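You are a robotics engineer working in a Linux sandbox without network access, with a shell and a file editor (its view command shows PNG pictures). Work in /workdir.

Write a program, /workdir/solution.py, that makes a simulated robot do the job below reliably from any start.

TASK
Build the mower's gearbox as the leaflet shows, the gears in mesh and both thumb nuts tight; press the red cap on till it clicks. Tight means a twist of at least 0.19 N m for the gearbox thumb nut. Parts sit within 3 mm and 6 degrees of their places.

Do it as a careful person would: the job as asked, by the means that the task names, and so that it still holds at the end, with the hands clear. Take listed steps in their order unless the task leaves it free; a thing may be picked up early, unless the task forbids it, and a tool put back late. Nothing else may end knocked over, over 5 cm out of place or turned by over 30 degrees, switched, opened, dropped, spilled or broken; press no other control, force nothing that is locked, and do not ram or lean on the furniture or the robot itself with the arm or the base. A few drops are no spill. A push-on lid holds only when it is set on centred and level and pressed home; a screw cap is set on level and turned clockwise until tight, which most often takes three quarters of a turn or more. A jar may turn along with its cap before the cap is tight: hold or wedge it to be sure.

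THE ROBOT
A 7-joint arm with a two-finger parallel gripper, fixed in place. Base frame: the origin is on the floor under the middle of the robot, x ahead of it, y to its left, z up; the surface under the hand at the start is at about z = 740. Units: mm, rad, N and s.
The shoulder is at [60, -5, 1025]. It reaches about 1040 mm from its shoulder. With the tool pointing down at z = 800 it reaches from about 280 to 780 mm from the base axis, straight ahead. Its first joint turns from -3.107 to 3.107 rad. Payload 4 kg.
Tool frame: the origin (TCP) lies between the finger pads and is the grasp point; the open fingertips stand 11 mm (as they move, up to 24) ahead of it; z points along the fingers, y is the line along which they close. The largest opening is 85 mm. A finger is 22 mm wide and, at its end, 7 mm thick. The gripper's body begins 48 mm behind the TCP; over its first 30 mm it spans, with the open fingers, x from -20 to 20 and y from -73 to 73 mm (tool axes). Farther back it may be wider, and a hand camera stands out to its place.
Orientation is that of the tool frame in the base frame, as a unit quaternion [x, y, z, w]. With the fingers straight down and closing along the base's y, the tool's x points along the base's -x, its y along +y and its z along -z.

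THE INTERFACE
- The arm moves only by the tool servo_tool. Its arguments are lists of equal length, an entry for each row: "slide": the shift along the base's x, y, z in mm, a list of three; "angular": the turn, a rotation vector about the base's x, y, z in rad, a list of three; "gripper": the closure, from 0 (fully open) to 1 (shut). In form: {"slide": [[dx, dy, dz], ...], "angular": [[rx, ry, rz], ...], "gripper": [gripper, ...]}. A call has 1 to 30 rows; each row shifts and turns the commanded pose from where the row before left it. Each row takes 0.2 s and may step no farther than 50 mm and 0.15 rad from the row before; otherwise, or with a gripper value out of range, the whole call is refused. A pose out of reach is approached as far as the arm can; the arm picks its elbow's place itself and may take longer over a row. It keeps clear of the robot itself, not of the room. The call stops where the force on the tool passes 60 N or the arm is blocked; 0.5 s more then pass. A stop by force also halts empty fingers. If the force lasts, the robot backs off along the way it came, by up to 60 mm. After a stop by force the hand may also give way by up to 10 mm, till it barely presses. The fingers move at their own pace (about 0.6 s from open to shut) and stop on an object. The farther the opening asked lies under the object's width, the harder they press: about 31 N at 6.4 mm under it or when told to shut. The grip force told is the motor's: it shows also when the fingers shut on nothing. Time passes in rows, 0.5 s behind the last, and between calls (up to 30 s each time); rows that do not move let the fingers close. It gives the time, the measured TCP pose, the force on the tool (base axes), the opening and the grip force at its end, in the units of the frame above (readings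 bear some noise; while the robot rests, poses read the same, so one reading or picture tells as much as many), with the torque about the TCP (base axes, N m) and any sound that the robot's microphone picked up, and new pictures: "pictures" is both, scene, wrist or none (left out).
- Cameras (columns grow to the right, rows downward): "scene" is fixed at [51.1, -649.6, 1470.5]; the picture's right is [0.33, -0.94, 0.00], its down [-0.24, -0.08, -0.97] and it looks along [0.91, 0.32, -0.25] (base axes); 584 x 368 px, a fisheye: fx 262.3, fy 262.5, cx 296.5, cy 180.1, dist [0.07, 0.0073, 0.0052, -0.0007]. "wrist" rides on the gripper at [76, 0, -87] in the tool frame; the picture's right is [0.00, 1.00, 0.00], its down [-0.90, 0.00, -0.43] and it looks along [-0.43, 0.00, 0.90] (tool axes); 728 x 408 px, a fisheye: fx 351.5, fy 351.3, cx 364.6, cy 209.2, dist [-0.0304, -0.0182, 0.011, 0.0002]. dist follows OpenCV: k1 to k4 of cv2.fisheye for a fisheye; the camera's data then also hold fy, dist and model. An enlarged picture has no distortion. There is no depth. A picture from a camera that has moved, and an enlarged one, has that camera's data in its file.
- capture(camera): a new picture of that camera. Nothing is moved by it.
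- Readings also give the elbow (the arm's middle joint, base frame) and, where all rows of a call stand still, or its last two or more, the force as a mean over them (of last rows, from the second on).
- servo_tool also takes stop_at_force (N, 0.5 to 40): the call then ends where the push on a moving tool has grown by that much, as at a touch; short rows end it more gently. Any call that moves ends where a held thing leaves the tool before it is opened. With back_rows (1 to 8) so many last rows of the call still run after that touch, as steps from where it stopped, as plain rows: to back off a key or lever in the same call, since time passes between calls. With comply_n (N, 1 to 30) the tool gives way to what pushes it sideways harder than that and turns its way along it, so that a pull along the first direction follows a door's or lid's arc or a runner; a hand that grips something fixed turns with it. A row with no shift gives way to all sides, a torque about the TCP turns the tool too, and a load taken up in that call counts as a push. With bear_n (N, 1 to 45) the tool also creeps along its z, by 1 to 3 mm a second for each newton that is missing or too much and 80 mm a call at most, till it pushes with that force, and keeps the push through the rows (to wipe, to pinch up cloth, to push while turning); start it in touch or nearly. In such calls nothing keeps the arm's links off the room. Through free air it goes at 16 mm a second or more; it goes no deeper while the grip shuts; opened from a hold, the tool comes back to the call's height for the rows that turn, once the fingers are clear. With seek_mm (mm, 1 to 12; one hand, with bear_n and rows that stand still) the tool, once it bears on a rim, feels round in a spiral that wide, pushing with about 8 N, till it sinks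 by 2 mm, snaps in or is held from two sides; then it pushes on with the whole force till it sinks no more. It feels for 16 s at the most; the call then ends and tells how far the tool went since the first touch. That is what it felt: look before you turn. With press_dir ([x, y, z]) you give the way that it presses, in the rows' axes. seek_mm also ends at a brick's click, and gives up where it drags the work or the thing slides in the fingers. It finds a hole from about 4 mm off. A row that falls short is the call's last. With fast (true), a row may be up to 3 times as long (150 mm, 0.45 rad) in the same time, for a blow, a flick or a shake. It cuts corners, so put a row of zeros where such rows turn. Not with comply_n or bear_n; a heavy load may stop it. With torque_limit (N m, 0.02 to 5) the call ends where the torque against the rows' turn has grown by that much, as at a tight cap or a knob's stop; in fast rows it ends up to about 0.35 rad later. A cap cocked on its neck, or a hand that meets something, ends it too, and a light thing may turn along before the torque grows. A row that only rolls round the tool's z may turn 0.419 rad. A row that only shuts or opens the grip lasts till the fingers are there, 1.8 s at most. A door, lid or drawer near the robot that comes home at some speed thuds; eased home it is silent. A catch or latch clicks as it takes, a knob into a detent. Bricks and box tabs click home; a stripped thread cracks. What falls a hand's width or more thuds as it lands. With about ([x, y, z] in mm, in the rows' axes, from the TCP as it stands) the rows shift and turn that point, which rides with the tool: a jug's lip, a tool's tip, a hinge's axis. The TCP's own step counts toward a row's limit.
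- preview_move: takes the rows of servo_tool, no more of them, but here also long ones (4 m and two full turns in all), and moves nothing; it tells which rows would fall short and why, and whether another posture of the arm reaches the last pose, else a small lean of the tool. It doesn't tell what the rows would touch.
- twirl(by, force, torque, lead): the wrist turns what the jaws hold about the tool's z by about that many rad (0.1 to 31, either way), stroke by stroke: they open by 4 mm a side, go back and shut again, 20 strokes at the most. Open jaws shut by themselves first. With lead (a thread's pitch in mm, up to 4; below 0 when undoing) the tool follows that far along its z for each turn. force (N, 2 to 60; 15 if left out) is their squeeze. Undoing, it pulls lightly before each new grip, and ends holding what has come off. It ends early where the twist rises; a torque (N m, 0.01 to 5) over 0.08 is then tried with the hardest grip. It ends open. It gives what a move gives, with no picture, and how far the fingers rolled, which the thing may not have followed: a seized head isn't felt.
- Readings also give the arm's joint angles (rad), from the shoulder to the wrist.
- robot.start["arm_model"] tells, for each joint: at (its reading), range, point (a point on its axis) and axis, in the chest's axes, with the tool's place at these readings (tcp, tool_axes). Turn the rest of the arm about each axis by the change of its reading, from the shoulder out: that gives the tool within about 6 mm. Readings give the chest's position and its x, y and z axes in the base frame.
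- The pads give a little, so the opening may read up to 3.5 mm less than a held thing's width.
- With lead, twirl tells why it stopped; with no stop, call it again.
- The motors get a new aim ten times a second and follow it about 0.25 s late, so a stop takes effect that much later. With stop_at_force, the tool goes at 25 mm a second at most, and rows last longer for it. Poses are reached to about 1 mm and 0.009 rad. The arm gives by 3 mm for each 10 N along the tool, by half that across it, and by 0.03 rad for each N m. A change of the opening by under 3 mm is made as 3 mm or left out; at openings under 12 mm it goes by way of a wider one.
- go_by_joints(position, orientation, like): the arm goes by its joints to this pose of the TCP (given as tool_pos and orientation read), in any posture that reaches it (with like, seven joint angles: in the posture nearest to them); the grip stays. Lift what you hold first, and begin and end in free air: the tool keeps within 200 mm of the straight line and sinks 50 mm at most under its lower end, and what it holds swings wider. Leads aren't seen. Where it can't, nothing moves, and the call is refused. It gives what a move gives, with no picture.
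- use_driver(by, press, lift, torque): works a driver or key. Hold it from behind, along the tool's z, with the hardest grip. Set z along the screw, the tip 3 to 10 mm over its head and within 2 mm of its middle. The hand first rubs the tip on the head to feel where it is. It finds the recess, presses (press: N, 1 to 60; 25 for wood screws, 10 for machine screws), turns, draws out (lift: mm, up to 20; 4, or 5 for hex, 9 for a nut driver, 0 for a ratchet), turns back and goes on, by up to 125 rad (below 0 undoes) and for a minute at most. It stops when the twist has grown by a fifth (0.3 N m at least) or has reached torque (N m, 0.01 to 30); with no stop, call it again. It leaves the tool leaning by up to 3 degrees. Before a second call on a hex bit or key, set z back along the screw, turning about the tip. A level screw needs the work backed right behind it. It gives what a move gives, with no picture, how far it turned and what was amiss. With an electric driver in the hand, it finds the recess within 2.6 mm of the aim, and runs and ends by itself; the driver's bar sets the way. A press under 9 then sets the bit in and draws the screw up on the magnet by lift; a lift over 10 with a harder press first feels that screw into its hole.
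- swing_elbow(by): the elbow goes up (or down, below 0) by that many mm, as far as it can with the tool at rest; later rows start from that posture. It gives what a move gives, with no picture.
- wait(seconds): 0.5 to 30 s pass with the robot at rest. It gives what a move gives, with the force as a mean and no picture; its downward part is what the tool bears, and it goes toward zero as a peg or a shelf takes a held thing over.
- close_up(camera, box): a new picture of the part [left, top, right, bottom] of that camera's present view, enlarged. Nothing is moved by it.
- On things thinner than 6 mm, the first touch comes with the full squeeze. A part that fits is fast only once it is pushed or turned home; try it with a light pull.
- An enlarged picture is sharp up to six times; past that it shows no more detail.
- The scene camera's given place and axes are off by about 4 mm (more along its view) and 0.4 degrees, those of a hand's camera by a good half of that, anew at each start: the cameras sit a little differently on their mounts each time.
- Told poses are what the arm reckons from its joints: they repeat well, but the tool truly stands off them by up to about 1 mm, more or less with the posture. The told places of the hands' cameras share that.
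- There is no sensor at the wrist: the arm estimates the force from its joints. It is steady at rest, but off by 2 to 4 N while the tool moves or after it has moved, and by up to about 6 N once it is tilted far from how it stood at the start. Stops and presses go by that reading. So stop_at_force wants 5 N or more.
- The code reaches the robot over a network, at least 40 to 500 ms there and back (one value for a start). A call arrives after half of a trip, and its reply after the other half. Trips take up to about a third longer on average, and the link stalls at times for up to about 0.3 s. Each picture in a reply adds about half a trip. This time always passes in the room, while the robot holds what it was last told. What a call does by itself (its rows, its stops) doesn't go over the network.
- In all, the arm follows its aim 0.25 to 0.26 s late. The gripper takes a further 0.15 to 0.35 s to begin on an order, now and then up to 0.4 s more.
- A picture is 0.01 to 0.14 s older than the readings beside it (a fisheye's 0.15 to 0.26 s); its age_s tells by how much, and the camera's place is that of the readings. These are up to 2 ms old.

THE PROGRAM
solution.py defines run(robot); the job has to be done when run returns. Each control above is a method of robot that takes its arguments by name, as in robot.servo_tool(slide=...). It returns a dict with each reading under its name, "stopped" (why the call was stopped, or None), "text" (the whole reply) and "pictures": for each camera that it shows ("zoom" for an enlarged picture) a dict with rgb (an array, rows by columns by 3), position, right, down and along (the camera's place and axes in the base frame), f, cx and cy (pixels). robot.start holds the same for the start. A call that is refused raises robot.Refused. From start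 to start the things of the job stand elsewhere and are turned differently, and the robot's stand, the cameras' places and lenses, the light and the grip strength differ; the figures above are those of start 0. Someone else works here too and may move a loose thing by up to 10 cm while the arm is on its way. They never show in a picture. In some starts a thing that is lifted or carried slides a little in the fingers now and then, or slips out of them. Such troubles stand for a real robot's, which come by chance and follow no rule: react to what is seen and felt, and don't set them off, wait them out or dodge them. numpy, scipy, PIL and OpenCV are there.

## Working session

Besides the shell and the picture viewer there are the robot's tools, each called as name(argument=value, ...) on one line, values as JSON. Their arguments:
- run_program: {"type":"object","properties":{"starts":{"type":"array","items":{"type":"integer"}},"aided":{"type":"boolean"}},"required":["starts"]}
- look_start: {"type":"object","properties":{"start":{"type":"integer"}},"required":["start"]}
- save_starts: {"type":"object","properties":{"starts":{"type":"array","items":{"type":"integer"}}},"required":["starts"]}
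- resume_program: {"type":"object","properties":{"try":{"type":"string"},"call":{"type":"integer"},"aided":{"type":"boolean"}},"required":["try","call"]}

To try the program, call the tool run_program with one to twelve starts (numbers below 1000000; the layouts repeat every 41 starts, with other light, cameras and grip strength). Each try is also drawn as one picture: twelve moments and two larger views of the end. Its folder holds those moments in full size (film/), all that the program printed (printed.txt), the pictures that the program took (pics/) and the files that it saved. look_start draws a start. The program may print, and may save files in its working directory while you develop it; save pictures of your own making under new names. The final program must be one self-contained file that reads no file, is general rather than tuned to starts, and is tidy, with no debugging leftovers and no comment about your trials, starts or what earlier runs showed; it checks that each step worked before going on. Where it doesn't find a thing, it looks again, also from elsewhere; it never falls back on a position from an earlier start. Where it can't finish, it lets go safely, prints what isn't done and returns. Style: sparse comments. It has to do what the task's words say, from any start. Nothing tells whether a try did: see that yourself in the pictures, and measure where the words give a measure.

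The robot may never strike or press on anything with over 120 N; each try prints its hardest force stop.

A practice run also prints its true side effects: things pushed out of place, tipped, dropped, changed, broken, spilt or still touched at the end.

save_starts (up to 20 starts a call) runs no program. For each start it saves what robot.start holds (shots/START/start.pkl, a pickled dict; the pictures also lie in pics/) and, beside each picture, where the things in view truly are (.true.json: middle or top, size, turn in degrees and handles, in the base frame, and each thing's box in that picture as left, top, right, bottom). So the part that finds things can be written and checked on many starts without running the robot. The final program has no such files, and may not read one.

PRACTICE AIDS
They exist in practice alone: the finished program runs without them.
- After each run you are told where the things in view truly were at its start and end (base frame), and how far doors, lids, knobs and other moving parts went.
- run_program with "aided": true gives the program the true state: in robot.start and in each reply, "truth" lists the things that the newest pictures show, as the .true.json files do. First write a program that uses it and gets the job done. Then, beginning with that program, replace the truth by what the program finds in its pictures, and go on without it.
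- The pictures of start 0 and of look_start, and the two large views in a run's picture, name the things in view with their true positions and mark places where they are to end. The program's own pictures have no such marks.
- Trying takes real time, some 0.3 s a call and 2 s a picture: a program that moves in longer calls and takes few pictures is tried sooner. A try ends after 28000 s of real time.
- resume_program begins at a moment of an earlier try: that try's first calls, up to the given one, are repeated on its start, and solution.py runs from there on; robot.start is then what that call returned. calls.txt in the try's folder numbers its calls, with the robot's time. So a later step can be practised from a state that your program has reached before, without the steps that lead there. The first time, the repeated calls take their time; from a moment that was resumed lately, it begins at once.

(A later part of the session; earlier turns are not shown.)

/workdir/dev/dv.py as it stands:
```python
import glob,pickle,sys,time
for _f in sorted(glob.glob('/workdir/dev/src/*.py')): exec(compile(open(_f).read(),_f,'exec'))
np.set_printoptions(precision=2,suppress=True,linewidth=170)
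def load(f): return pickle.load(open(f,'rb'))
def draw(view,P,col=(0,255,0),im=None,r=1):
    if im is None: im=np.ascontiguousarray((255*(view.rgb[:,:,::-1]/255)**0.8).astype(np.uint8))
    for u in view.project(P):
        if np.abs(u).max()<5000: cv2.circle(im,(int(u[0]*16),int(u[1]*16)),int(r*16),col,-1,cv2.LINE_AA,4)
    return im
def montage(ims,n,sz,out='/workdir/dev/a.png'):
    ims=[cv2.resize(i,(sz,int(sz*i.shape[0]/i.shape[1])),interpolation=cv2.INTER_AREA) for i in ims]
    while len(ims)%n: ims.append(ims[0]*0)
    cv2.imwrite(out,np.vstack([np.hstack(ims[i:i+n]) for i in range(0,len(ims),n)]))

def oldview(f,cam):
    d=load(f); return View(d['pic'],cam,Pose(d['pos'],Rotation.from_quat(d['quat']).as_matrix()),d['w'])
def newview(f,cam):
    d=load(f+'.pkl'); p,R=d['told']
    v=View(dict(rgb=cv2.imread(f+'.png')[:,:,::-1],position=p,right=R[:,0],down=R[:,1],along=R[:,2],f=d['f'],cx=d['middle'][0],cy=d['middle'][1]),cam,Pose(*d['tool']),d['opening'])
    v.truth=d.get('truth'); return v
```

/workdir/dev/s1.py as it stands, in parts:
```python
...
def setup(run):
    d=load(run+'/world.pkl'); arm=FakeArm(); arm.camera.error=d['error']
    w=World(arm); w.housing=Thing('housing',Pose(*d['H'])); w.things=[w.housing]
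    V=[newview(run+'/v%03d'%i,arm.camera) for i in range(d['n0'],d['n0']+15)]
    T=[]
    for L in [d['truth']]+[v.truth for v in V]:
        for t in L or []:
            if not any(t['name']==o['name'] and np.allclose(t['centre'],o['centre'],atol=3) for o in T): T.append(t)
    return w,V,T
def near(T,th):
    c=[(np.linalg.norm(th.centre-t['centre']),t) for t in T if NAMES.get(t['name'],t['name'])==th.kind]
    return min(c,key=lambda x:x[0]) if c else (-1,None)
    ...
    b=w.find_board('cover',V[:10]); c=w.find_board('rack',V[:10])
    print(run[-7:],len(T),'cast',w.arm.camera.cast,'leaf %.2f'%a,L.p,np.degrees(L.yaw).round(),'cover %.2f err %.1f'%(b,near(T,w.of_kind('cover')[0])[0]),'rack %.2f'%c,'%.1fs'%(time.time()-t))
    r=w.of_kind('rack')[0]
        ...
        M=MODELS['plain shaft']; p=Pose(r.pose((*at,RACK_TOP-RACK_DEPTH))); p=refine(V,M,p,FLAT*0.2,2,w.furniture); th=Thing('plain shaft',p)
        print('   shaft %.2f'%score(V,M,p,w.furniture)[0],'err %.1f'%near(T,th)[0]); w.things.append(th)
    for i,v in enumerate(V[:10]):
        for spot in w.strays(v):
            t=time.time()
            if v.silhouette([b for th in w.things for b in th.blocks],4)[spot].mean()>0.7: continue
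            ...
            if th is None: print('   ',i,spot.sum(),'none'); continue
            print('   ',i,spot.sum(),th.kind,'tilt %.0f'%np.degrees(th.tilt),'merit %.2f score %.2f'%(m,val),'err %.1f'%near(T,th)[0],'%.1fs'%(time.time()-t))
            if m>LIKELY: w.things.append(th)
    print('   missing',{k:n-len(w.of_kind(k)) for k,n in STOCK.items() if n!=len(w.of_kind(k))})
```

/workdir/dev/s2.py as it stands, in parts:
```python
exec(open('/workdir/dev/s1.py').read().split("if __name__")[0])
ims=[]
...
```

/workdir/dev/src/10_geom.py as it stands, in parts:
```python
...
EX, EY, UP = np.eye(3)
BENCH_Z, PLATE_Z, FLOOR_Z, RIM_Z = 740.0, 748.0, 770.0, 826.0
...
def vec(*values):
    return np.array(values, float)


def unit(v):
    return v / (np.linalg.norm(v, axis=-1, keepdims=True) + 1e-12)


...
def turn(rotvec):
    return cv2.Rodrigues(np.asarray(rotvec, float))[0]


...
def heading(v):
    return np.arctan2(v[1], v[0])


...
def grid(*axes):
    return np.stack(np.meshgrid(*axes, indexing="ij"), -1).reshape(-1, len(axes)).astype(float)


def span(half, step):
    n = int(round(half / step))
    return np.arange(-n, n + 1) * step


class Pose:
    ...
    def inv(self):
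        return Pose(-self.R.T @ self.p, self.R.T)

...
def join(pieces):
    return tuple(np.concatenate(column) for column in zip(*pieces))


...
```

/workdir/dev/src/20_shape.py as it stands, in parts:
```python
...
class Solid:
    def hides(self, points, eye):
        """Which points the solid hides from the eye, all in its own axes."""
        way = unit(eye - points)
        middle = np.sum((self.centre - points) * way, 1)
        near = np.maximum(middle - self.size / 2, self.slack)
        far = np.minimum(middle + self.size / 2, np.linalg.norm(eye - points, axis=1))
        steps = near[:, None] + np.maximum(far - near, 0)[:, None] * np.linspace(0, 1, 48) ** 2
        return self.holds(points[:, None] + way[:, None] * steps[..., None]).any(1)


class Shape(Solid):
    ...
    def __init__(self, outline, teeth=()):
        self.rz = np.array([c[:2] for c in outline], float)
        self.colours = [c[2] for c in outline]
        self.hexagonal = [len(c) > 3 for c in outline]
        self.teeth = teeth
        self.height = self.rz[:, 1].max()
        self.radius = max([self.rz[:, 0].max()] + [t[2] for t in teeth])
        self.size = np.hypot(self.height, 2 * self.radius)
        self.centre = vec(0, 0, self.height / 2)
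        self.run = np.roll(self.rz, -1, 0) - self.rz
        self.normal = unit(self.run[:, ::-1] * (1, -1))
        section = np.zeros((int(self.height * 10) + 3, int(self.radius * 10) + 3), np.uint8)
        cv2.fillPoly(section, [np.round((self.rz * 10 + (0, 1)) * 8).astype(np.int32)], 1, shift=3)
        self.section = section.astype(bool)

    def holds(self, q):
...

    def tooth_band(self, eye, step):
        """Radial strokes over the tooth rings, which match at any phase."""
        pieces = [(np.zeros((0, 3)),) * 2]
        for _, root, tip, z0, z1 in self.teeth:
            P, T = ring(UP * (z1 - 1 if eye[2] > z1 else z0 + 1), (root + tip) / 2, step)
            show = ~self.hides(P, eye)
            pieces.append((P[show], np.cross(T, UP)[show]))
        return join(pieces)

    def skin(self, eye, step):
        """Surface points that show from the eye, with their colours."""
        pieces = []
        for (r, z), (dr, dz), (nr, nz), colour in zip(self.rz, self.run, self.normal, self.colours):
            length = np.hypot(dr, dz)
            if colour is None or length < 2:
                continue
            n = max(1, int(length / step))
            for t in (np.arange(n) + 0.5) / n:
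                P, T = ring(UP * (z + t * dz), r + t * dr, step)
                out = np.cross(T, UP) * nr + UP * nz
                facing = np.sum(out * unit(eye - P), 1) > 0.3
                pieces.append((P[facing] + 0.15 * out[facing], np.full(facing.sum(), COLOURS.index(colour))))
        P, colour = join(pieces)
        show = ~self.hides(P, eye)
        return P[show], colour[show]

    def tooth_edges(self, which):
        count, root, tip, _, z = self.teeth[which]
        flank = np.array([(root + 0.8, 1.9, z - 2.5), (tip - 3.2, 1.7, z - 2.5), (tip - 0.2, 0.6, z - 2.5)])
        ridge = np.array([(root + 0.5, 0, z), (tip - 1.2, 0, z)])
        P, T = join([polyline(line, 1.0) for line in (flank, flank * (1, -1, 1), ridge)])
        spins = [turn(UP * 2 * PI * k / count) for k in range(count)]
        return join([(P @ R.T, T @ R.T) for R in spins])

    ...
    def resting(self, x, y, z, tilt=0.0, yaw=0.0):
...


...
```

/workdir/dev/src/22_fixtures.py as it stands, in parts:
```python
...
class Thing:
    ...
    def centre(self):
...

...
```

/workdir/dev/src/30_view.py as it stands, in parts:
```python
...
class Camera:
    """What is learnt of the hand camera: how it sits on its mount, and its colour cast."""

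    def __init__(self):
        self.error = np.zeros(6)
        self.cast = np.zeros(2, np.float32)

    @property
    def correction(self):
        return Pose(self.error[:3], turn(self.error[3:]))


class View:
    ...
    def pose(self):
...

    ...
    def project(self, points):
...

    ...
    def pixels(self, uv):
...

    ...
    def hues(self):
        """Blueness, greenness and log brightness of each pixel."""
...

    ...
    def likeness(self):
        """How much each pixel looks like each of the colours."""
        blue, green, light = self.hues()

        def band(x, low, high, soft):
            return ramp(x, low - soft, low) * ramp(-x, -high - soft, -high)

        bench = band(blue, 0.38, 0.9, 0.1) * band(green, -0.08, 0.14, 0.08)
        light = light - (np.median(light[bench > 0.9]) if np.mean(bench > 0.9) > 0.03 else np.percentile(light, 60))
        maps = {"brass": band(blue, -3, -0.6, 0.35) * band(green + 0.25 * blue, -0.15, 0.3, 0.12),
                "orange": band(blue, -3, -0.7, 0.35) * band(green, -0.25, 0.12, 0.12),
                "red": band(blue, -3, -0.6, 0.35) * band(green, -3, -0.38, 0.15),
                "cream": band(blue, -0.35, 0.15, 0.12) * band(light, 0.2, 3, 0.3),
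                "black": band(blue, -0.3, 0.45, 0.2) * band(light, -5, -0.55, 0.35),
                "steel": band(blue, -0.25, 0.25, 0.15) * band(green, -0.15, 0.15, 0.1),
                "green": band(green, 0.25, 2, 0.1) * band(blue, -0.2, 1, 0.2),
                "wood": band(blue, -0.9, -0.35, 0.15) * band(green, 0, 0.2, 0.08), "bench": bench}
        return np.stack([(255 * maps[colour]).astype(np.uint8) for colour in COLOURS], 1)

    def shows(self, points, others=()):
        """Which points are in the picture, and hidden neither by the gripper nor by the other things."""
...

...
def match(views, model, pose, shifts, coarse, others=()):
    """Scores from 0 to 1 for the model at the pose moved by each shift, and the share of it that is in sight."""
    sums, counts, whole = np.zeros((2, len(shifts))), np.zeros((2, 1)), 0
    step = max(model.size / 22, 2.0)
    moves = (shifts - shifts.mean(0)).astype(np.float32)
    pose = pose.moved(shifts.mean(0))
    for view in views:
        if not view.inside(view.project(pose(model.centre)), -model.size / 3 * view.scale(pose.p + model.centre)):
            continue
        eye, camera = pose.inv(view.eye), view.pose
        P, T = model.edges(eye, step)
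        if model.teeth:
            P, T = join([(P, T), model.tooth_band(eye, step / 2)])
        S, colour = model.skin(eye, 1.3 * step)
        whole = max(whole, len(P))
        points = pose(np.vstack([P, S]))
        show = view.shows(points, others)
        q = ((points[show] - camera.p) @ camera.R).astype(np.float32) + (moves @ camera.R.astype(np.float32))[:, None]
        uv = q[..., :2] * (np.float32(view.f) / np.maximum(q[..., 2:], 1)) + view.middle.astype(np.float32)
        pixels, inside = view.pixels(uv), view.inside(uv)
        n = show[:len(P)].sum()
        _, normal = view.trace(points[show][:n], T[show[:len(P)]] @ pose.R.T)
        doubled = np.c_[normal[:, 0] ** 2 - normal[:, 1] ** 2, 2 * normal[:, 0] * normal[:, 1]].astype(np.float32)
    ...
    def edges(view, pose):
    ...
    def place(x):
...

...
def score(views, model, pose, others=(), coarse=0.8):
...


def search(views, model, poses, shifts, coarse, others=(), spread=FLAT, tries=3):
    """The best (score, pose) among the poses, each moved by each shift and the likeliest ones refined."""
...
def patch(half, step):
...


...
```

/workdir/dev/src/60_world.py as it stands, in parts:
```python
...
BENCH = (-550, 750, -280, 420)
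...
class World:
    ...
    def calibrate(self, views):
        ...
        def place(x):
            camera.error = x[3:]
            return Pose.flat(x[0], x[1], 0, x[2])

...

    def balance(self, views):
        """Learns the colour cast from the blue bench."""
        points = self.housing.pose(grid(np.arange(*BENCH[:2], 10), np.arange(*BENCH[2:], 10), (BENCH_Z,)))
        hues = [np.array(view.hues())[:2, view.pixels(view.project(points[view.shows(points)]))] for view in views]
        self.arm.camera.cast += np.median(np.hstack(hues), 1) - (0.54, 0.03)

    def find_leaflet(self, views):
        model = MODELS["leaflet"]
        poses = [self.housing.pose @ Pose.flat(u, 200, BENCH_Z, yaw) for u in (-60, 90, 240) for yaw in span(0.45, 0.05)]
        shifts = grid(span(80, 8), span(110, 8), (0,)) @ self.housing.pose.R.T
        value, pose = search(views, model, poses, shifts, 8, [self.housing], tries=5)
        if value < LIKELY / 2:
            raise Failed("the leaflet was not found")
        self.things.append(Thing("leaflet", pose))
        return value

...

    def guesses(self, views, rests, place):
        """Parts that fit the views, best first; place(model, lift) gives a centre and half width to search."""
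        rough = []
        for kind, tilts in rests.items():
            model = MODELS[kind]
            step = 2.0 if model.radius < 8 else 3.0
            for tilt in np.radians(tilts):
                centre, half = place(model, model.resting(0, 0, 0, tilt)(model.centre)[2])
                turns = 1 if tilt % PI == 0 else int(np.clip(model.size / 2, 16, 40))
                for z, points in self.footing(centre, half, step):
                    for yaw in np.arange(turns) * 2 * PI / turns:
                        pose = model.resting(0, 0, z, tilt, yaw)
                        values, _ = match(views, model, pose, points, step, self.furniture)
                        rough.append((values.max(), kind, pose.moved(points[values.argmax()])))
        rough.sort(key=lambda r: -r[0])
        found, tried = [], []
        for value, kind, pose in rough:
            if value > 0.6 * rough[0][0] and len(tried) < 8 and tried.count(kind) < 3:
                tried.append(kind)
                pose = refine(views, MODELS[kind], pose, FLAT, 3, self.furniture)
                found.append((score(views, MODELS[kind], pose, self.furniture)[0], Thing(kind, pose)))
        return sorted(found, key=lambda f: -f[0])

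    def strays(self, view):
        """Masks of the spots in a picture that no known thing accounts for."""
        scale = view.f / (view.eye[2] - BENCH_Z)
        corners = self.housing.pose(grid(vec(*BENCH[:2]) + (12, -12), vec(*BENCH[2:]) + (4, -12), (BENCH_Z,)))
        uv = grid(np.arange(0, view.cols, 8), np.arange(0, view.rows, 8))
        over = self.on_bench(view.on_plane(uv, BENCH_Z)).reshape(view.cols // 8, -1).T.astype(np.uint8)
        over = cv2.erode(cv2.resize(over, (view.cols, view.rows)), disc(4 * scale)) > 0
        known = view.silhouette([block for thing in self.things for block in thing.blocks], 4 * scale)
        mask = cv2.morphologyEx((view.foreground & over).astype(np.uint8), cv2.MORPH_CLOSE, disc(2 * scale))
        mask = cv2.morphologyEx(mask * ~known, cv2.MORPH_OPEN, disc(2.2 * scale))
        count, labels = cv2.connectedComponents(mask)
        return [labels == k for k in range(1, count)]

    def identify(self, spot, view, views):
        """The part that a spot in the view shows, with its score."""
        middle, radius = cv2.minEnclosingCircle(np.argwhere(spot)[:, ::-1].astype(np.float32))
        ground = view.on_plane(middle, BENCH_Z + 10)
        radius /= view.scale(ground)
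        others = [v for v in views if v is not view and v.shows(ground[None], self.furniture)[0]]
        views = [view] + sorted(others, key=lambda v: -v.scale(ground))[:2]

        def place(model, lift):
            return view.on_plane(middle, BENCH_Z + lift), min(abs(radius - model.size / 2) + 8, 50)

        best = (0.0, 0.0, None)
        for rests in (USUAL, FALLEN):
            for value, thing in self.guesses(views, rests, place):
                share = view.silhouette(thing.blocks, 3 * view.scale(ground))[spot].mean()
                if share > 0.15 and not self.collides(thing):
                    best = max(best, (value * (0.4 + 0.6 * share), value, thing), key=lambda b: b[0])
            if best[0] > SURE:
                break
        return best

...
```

View /workdir/dev/a.png

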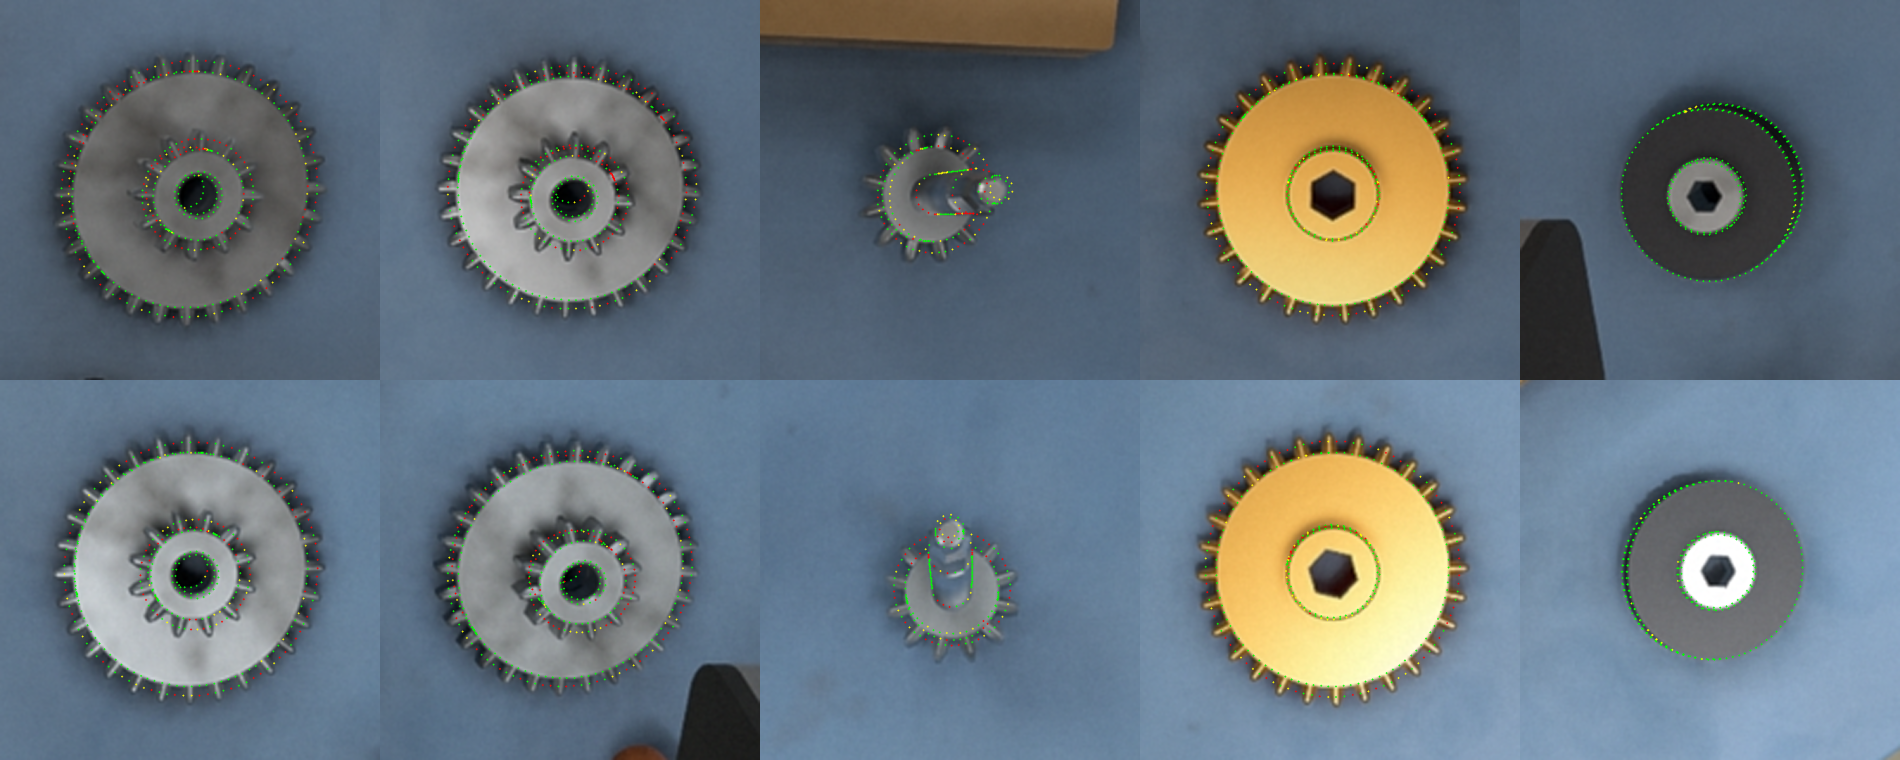

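```bash
cd /workdir; python - <<'E'
s=open('dev/src/20_shape.py').read()
a=s.index('    def tooth_band'); b=s.index('    def skin(self')
s=s[:a]+s[b:]
s=s.replace('''        self.section = section.astype(bool)
''','''        for _, root, tip, z0, z1 in teeth:
            section[int(z0 * 10) + 5:int(z1 * 10) - 20, int(root * 10) - 3:int(tip * 10) - 20] = 1
        self.section = section.astype(bool)
''')
s=s.replace('''    def tooth_edges(self''','''    @lru_cache(maxsize=4096)
    def stock_marks(self, slope, nearness):
        eye, step = turn(EY * slope * 0.05)[:, 2] * 1.2 ** nearness + self.centre, max(self.size / 24, 2.0)
        return *self.edges(eye, step), *self.skin(eye, 1.3 * step)

    def marks(self, eye):
        """Sparse edges and skin, for scoring many poses."""
        way = eye - self.centre
        P, T, S, colour = self.stock_marks(round(np.arccos(unit(way)[2]) / 0.05), round(np.log(np.linalg.norm(way)) / np.log(1.2)))
        R = turn(UP * -heading(way))
        return P @ R, T @ R, S @ R, colour

    def tooth_edges(self''')
s=s.replace('''    def hides(self, points, eye):
        """Which''','''    def marks(self, eye):
        return *self.edges(eye, self.size / 24), *self.skin(eye, self.size / 18)

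    def hides(self, points, eye):
        """Which''')
open('dev/src/20_shape.py','w').write(s)
s=open('dev/src/30_view.py').read()
s=s.replace('''    step = max(model.size / 22, 2.0)
''','').replace('''        eye, camera = pose.inv(view.eye), view.pose
        P, T = model.edges(eye, step)
        if model.teeth:
            P, T = join([(P, T), model.tooth_band(eye, step / 2)])
        S, colour = model.skin(eye, 1.3 * step)
''','''        camera = view.pose
        P, T, S, colour = model.marks(pose.inv(camera.p))
''')
a=s.index('        bench = band(blue, 0.38'); b=s.index('        return np.stack([(255 * maps')
s=s[:a]+'''        bench = band(blue / self.camera.bench, 0.62, 2, 0.2) * band(green, -0.1, 0.14, 0.08)
        light = light - (np.median(light[bench > 0.9]) if np.mean(bench > 0.9) > 0.03 else np.percentile(light, 60))
        grey = band(blue / self.camera.bench, -0.6, 0.5, 0.35) * band(green, -0.12, 0.12, 0.1)
        glare = 0.8 * (self.rgb[..., 0].ravel() > 240)
        maps = {"brass": np.maximum(band(blue, -3, -0.7, 0.35) * band(green + 0.25 * blue, -0.13, 0.3, 0.1), glare),
                "orange": band(blue, -3, -0.7, 0.35) * band(green + 0.1 * blue, -0.36, -0.04, 0.1),
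                "red": band(blue, -3, -0.6, 0.35) * band(green, -3, -0.38, 0.15),
                "cream": band(blue, -0.45, 0.05, 0.12) * (0.3 + 0.7 * band(light, 0.2, 3, 0.4)),
                "black": np.maximum(band(blue, -0.3, 0.45, 0.2) * band(light, -5, -0.55, 0.35), 0.6 * grey),
                "steel": grey, "bench": bench,
                "green": band(green, 0.22, 2, 0.1) * band(blue, -0.3, 1, 0.2),
                "wood": band(blue, -1.1, -0.45, 0.15) * band(green, 0, 0.22, 0.08)}
'''+s[b:]
s=s.replace("        self.cast = np.zeros(2, np.float32)\n","        self.cast = np.zeros(2, np.float32)\n        self.bench = 0.4\n")
s=s.replace('''    @property
    def correction(self):
        return Pose(self.error[:3], turn(self.error[3:]))
''','''    def mount(self, error):
        self.error, self.correction = error, Pose(error[:3], turn(error[3:]))
''').replace("        self.error = np.zeros(6)\n","        self.mount(np.zeros(6))\n")
s=s.replace('how it sits on its mount, and its colour cast."""','how it sits on its mount, its colour cast and how blue it sees the bench."""')
open('dev/src/30_view.py','w').write(s)
w=open('dev/src/60_world.py').read()
w=w.replace("camera.error = x[3:]","camera.mount(x[3:])")
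a=w.index('    def balance'); b=w.index('    def find_leaflet')
w=w[:a]+'''    def balance(self, views):
        """Learns the colours of the grey housing and the blue bench."""
        def hue(points):
            seen = [view.pixels(view.project(points[view.shows(points, [self.housing])])) for view in views]
            return np.median(np.hstack([np.array(view.hues())[:2, pixels] for view, pixels in zip(views, seen)]), 1)

        self.arm.camera.cast += hue(self.housing.pose(grid(np.arange(-10, 210, 5), span(35, 5), (FLOOR_Z,))))
        self.arm.camera.bench = hue(self.housing.pose(grid(np.arange(*BENCH[:2], 20), np.arange(*BENCH[2:], 20), (BENCH_Z,))))[0]

'''+w[b:]
w=w.replace('''    def guesses(self, views, rests, place):
        """Parts that fit the views, best first; place(model, lift) gives a centre and half width to search."""
''','''    def guesses(self, views, rests, place):
        """Parts that fit the views, best first; place(model, lift) gives where to search, how widely, and a weight."""
''').replace('''                centre, half = place(model, model.resting(0, 0, 0, tilt)(model.centre)[2])
''','''                centre, half, weight = place(model, model.resting(0, 0, 0, tilt)(model.centre)[2])
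                probes = patch(half + model.radius, (half + model.radius) / 2) + vec(*centre[:2], BENCH_Z + 1)
                others = [t for t in self.furniture if any(t.hides(probes, view.eye).any() for view in views)]
''').replace('''points, step, self.furniture)
                        rough.append((values.max(), kind''','''points, step, others)
                        rough.append((values.max() * weight, kind''')
w=w.replace("min(abs(radius - model.size / 2) + 8, 50)","min(abs(radius - model.size / 2) + 8, 50), min(model.size / radius / 2, 1) ** 0.6")
w=w.replace("(value * (0.4 + 0.6 * share), value, thing)","(value * (0.25 + 0.75 * share), value, thing)")
w=w.replace('''        corners = self.housing.pose(grid(vec(*BENCH[:2]) + (12, -12), vec(*BENCH[2:]) + (4, -12), (BENCH_Z,)))
''','')
open('dev/src/60_world.py','w').write(w)
t=open('dev/s1.py').read()
t=t.replace("arm.camera.error=d['error']","arm.camera.mount(d['error'])")
t=t.replace('''    for i,v in enumerate(V[:10]):
        for spot in w.strays(v):
''','''    t0=time.time()
    for i,v,spot in sorted([(i,v,s) for i,v in enumerate(V[:10]) for s in w.strays(v)],key=lambda x:-x[2].sum()):
''').replace("w.arm.camera.cast,","w.arm.camera.cast,'%.2f'%w.arm.camera.bench,").replace("print('   missing',","print('   %.0fs missing'%(time.time()-t0),")
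t=t.replace('''            print('   ',i,spot.sum(),th.kind,'tilt %.0f'%np.degrees(th.tilt),'merit %.2f score %.2f'%(m,val),'err %.1f'%near(T,th)[0],'%.1fs'%(time.time()-t))''','''            e=near(T,th)[0]
            if m<0.42 or e>3.5: print('   ',i,spot.sum(),th.kind,'tilt %.0f'%np.degrees(th.tilt),'merit %.2f score %.2f'%(m,val),'err %.1f'%e,np.round(w.housing.pose.inv(th.centre)),'%.1fs'%(time.time()-t))''')
t=t.replace("print('   shaft %.2f'%score(V,M,p,w.furniture)[0],'err %.1f'%near(T,th)[0])","print('   shaft %.2f'%score(V,M,p,w.furniture)[0],'err %.1f'%near(T,th)[0],end='')").replace("    t0=time.time()\n","    t0=time.time(); print()\n")
open('dev/s1.py','w').write(t)
E
export OMP_NUM_THREADS=1; python dev/s1.py 6 0 21 14 > /tmp/a.txt 2>&1 & python dev/s1.py 13 7 12 3 > /tmp/b.txt 2>&1; wait; cat /tmp/a.txt /tmp/b.txt
```

```text
_start6 17 cast [-0.05  0.01] 0.36 leaf 0.59 [ 66.79 190.82 740.  ] 6.0 cover 0.74 err 2.0 rack 0.75 3.6s
   shaft 0.29 err 1.7   shaft 0.26 err 1.2
    3 2340 red cap tilt 180 merit 0.38 score 0.68 err -1.0 [ 201. -257.  746.] 4.8s
    7 98 output shaft tilt 90 merit 0.05 score 0.06 err 312.2 [302. 354. 750.] 4.8s
    4 33 input shaft tilt 60 merit 0.18 score 0.18 err 147.3 [ 452. -274.  774.] 4.1s
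   33s missing {'dowel pin': 1}
_start0 19 cast [0.01 0.01] 0.36 leaf 0.74 [ 42.29 177.43 740.  ] 2.0 cover 0.70 err 0.9 rack 0.75 4.1s
   shaft 0.27 err 1.7   shaft 0.29 err 1.5
    4 40 input shaft tilt 60 merit 0.16 score 0.16 err 403.8 [ 453. -276.  774.] 3.7s
    5 20 plain shaft tilt 90 merit 0.18 score 0.18 err 117.7 [471. -16. 746.] 9.3s
   37s missing {}
start14 16 cast [ 0.01 -0.  ] 0.37 leaf 0.57 [ 78.53 188.31 740.  ] 4.0 cover 0.66 err 1.5 rack 0.68 4.2s
   shaft 0.35 err 0.8   shaft 0.22 err 0.9
    1 16480 double gear tilt 180 merit 0.29 score 0.29 err 0.5 [-326.  -15.  752.] 5.7s
    0 13544 double gear tilt 0 merit 0.30 score 0.30 err 1.2 [-326.  -17.  752.] 4.7s
    9 13396 double gear tilt 0 merit 0.42 score 0.42 err 1.8 [-242.  140.  752.] 3.0s
    3 5382 plain shaft tilt 90 merit 0.20 score 0.29 err 210.7 [ 522. -194.  746.] 4.8s
    4 4538 input shaft tilt 103 merit 0.26 score 0.26 err 2.0 [ 520. -182.  756.] 5.0s
    1 1889 thumb nut tilt 79 merit 0.33 score 0.33 err -1.0 [-203.  -68.  752.] 4.9s
    1 1872 thumb nut tilt 79 merit 0.39 score 0.39 err -1.0 [-142. -113.  752.] 3.1s
    3 921 output shaft tilt 0 merit 0.41 score 0.42 err 1.5 [360.  99. 780.] 4.1s
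    4 112 short spacer tilt 90 merit 0.15 score 0.15 err 686.0 [ 549. -277.  751.] 3.3s
    4 109 input shaft tilt 103 merit 0.21 score 0.21 err 134.3 [ 614. -278.  756.] 1.9s
    4 99 plain shaft tilt 90 merit 0.31 score 0.31 err 385.9 [ 689. -280.  746.] 1.8s
    3 58 pulley tilt 90 merit 0.07 score 0.07 err -1.0 [ 170. -271.  768.] 6.1s
    3 53 input shaft tilt 60 merit 0.11 score 0.11 err 279.1 [ 260. -275.  774.] 3.8s
    4 49 plain shaft tilt 90 merit 0.24 score 0.24 err 322.8 [ 597. -280.  746.] 1.8s
    4 42 plain shaft tilt 90 merit 0.23 score 0.23 err 268.2 [ 478. -280.  746.] 3.4s
    3 40 input shaft tilt 60 merit 0.10 score 0.10 err 278.3 [ 260. -274.  774.] 3.6s
    4 33 plain shaft tilt 90 merit 0.24 score 0.24 err 322.8 [ 597. -280.  746.] 1.9s
    4 33 input shaft tilt 103 merit 0.18 score 0.18 err 113.9 [ 581. -278.  756.] 3.3s
    4 33 plain shaft tilt 90 merit 0.22 score 0.22 err 267.8 [ 477. -280.  746.] 3.3s
    3 27 plain shaft tilt 90 merit 0.20 score 0.20 err 284.7 [ 522. -281.  746.] 2.9s
   87s missing {'dowel pin': 1, 'plain shaft': -1, 'input shaft': 1}
start21 17 cast [0.08 0.03] 0.37 leaf 0.52 [103.39 160.34 740.  ] 1.0 cover 0.69 err 0.5 rack 0.73 3.4s
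   shaft 0.28 err 1.2   shaft 0.28 err 1.4
    1 16955 double gear tilt 0 merit 0.27 score 0.27 err 1.2 [-400.  -65.  752.] 4.7s
    1 16262 double gear tilt 180 merit 0.28 score 0.28 err 1.1 [-255.  -12.  752.] 4.7s
    0 13857 double gear tilt 0 merit 0.27 score 0.27 err 1.2 [-400.  -65.  752.] 4.1s
    9 13319 double gear tilt 0 merit 0.26 score 0.26 err 1.2 [-400.  -65.  752.] 4.0s
    0 12979 double gear tilt 180 merit 0.28 score 0.28 err 1.2 [-255.  -13.  752.] 4.2s
    8 12689 double gear tilt 180 merit 0.28 score 0.28 err 1.2 [-255.  -13.  752.] 4.0s
    9 6657 double gear tilt 0 merit 0.36 score 0.36 err 2.5 [-255.  -14.  752.] 3.3s
    7 3488 input shaft tilt 60 merit 0.40 score 0.41 err 2.1 [218. 148. 774.] 5.5s
    1 1976 thumb nut tilt 79 merit 0.42 score 0.42 err -1.0 [-302. -206.  752.] 2.9s
    8 1910 thumb nut tilt 79 merit 0.29 score 0.29 err -1.0 [ 74.  90. 752.] 6.9s
    7 1684 thumb nut tilt 79 merit 0.37 score 0.37 err -1.0 [ 75.  92. 752.] 6.7s
    4 527 plain shaft tilt 90 merit 0.23 score 0.25 err 273.4 [ 459. -280.  746.] 1.9s
    3 203 pulley tilt 90 merit 0.09 score 0.10 err 487.6 [ 198. -271.  768.] 5.3s
    3 157 plain shaft tilt 90 merit 0.09 score 0.09 err 287.1 [ 222. -279.  746.] 5.6s
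    3 82 input shaft tilt 60 merit 0.09 score 0.09 err 424.5 [ 241. -274.  774.] 4.4s
    3 61 input shaft tilt 60 merit 0.11 score 0.11 err 429.5 [ 189. -279.  774.] 6.6s
    3 59 plain shaft tilt 90 merit 0.13 score 0.13 err 340.9 [ 121. -278.  746.] 6.2s
    3 54 pulley tilt 90 merit 0.09 score 0.10 err 468.1 [ 267. -277.  768.] 4.3s
    3 45 plain shaft tilt 90 merit 0.24 score 0.27 err 284.0 [ 237. -282.  746.] 7.8s
    4 42 plain shaft tilt 90 merit 0.24 score 0.24 err 428.2 [ 723. -279.  746.] 1.9s
    4 42 plain shaft tilt 90 merit 0.24 score 0.24 err 360.9 [ 633. -280.  746.] 1.9s
    4 33 plain shaft tilt 90 merit 0.24 score 0.24 err 428.1 [ 723. -279.  746.] 2.1s
    4 33 plain shaft tilt 90 merit 0.26 score 0.26 err 362.1 [ 634. -280.  746.] 1.9s
   116s missing {'double gear': 1}
start13 17 cast [-0.03  0.02] 0.36 leaf 0.71 [172.76 187.51 740.  ] -2.0 cover 0.75 err 0.4 rack 0.74 3.5s
   shaft 0.36 err 1.1   shaft 0.35 err 1.1
    4 2597 input shaft tilt 0 merit 0.32 score 0.32 err 1.7 [ 473. -118.  794.] 2.8s
    4 2397 input shaft tilt 60 merit 0.10 score 0.15 err 155.6 [ 485. -274.  774.] 5.0s
   30s missing {}
start12 16 cast [-0.08  0.02] 0.36 leaf 0.70 [ 16.52 185.76 740.  ] 1.0 cover 0.74 err 1.8 rack 0.76 4.3s
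   shaft 0.33 err 1.7   shaft 0.30 err 2.1
    3 287 bushing tilt 73 merit 0.08 score 0.08 err 357.4 [ 245. -264.  752.] 5.2s
    3 128 input shaft tilt 60 merit 0.17 score 0.17 err 464.6 [ 287. -275.  774.] 3.5s
    3 37 input shaft tilt 60 merit 0.15 score 0.15 err 496.2 [ 534. -275.  774.] 3.5s
   33s missing {'dowel pin': 2}
_start3 16 cast [-0.04  0.  ] 0.35 leaf 0.71 [208.48 172.03 740.  ] -7.0 cover 0.67 err 0.8 rack 0.78 4.4s
   shaft 0.27 err 1.7   shaft 0.35 err 2.1
    3 3090 input shaft tilt 0 merit 0.34 score 0.34 err 2.2 [343.  51. 794.] 4.7s
    4 153 input shaft tilt 60 merit 0.16 score 0.16 err 352.0 [ 473. -274.  774.] 3.7s
    3 70 input shaft tilt 60 merit 0.10 score 0.12 err 327.5 [ 321. -275.  774.] 4.3s
    3 40 input shaft tilt 0 merit 0.09 score 0.09 err 352.3 [ 223. -281.  794.] 6.5s
    3 33 input shaft tilt 60 merit 0.09 score 0.09 err 352.3 [ 210. -275.  774.] 6.2s
    5 32 pulley tilt 90 merit 0.08 score 0.12 err -1.0 [466.   1. 768.] 8.0s
   53s missing {}
_start7 17 cast [-0.01  0.02] 0.36 leaf 0.66 [208.44 180.24 740.  ] 1.0 cover 0.75 err 0.4 rack 0.78 4.2s
   shaft 0.34 err 0.9   shaft 0.30 err 0.7
    3 429 plain shaft tilt 90 merit 0.22 score 0.25 err 315.0 [ 196. -283.  746.] 3.3s
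    3 50 input shaft tilt 103 merit 0.18 score 0.18 err 456.9 [ 584. -279.  756.] 3.0s
   28s missing {}
```

```bash
cd /workdir; ls; ls dev dev/src; wc -l dev/src/*; cat dev/mk.sh
```

```text
__pycache__
dev
pics
runs
shots
solution.py
start0
dev:
a.png
b.png
ba.py
c.png
c1.py
c2.py
cal24.pkl
cal24b.pkl
devlib.py
dims.py
dims2.py
dv.py
e1.py
e2.py
e3.py
e4.py
h2.py
h3.py
h4.py
h5.py
hand1.py
leaf.png
m_scene_0.png
m_scene_12.png
m_scene_18.png
m_scene_6.png
m_wrist_0.png
m_wrist_12.png
m_wrist_18.png
m_wrist_6.png
mk.sh
mont.py
rect.py
s1.py
s2.py
scatter.png
src
tri.py
tstat.py
xlib.py

dev/src:
10_geom.py
20_shape.py
22_fixtures.py
25_hand.py
30_view.py
50_arm.py
55_motion.py
60_world.py
  157 dev/src/10_geom.py
  185 dev/src/20_shape.py
  116 dev/src/22_fixtures.py
   72 dev/src/25_hand.py
  273 dev/src/30_view.py
  153 dev/src/50_arm.py
   75 dev/src/55_motion.py
  199 dev/src/60_world.py
 1230 total
#!/bin/bash
# usage: mk.sh [extra files...]  -> solution.py
cd /workdir
first=1
: > solution.py
for f in dev/src/*.py "$@"; do
  [ $first = 1 ] || echo >> solution.py
  first=0
  cat $f >> solution.py
done
python -m py_compile solution.py && wc -l solution.py
```

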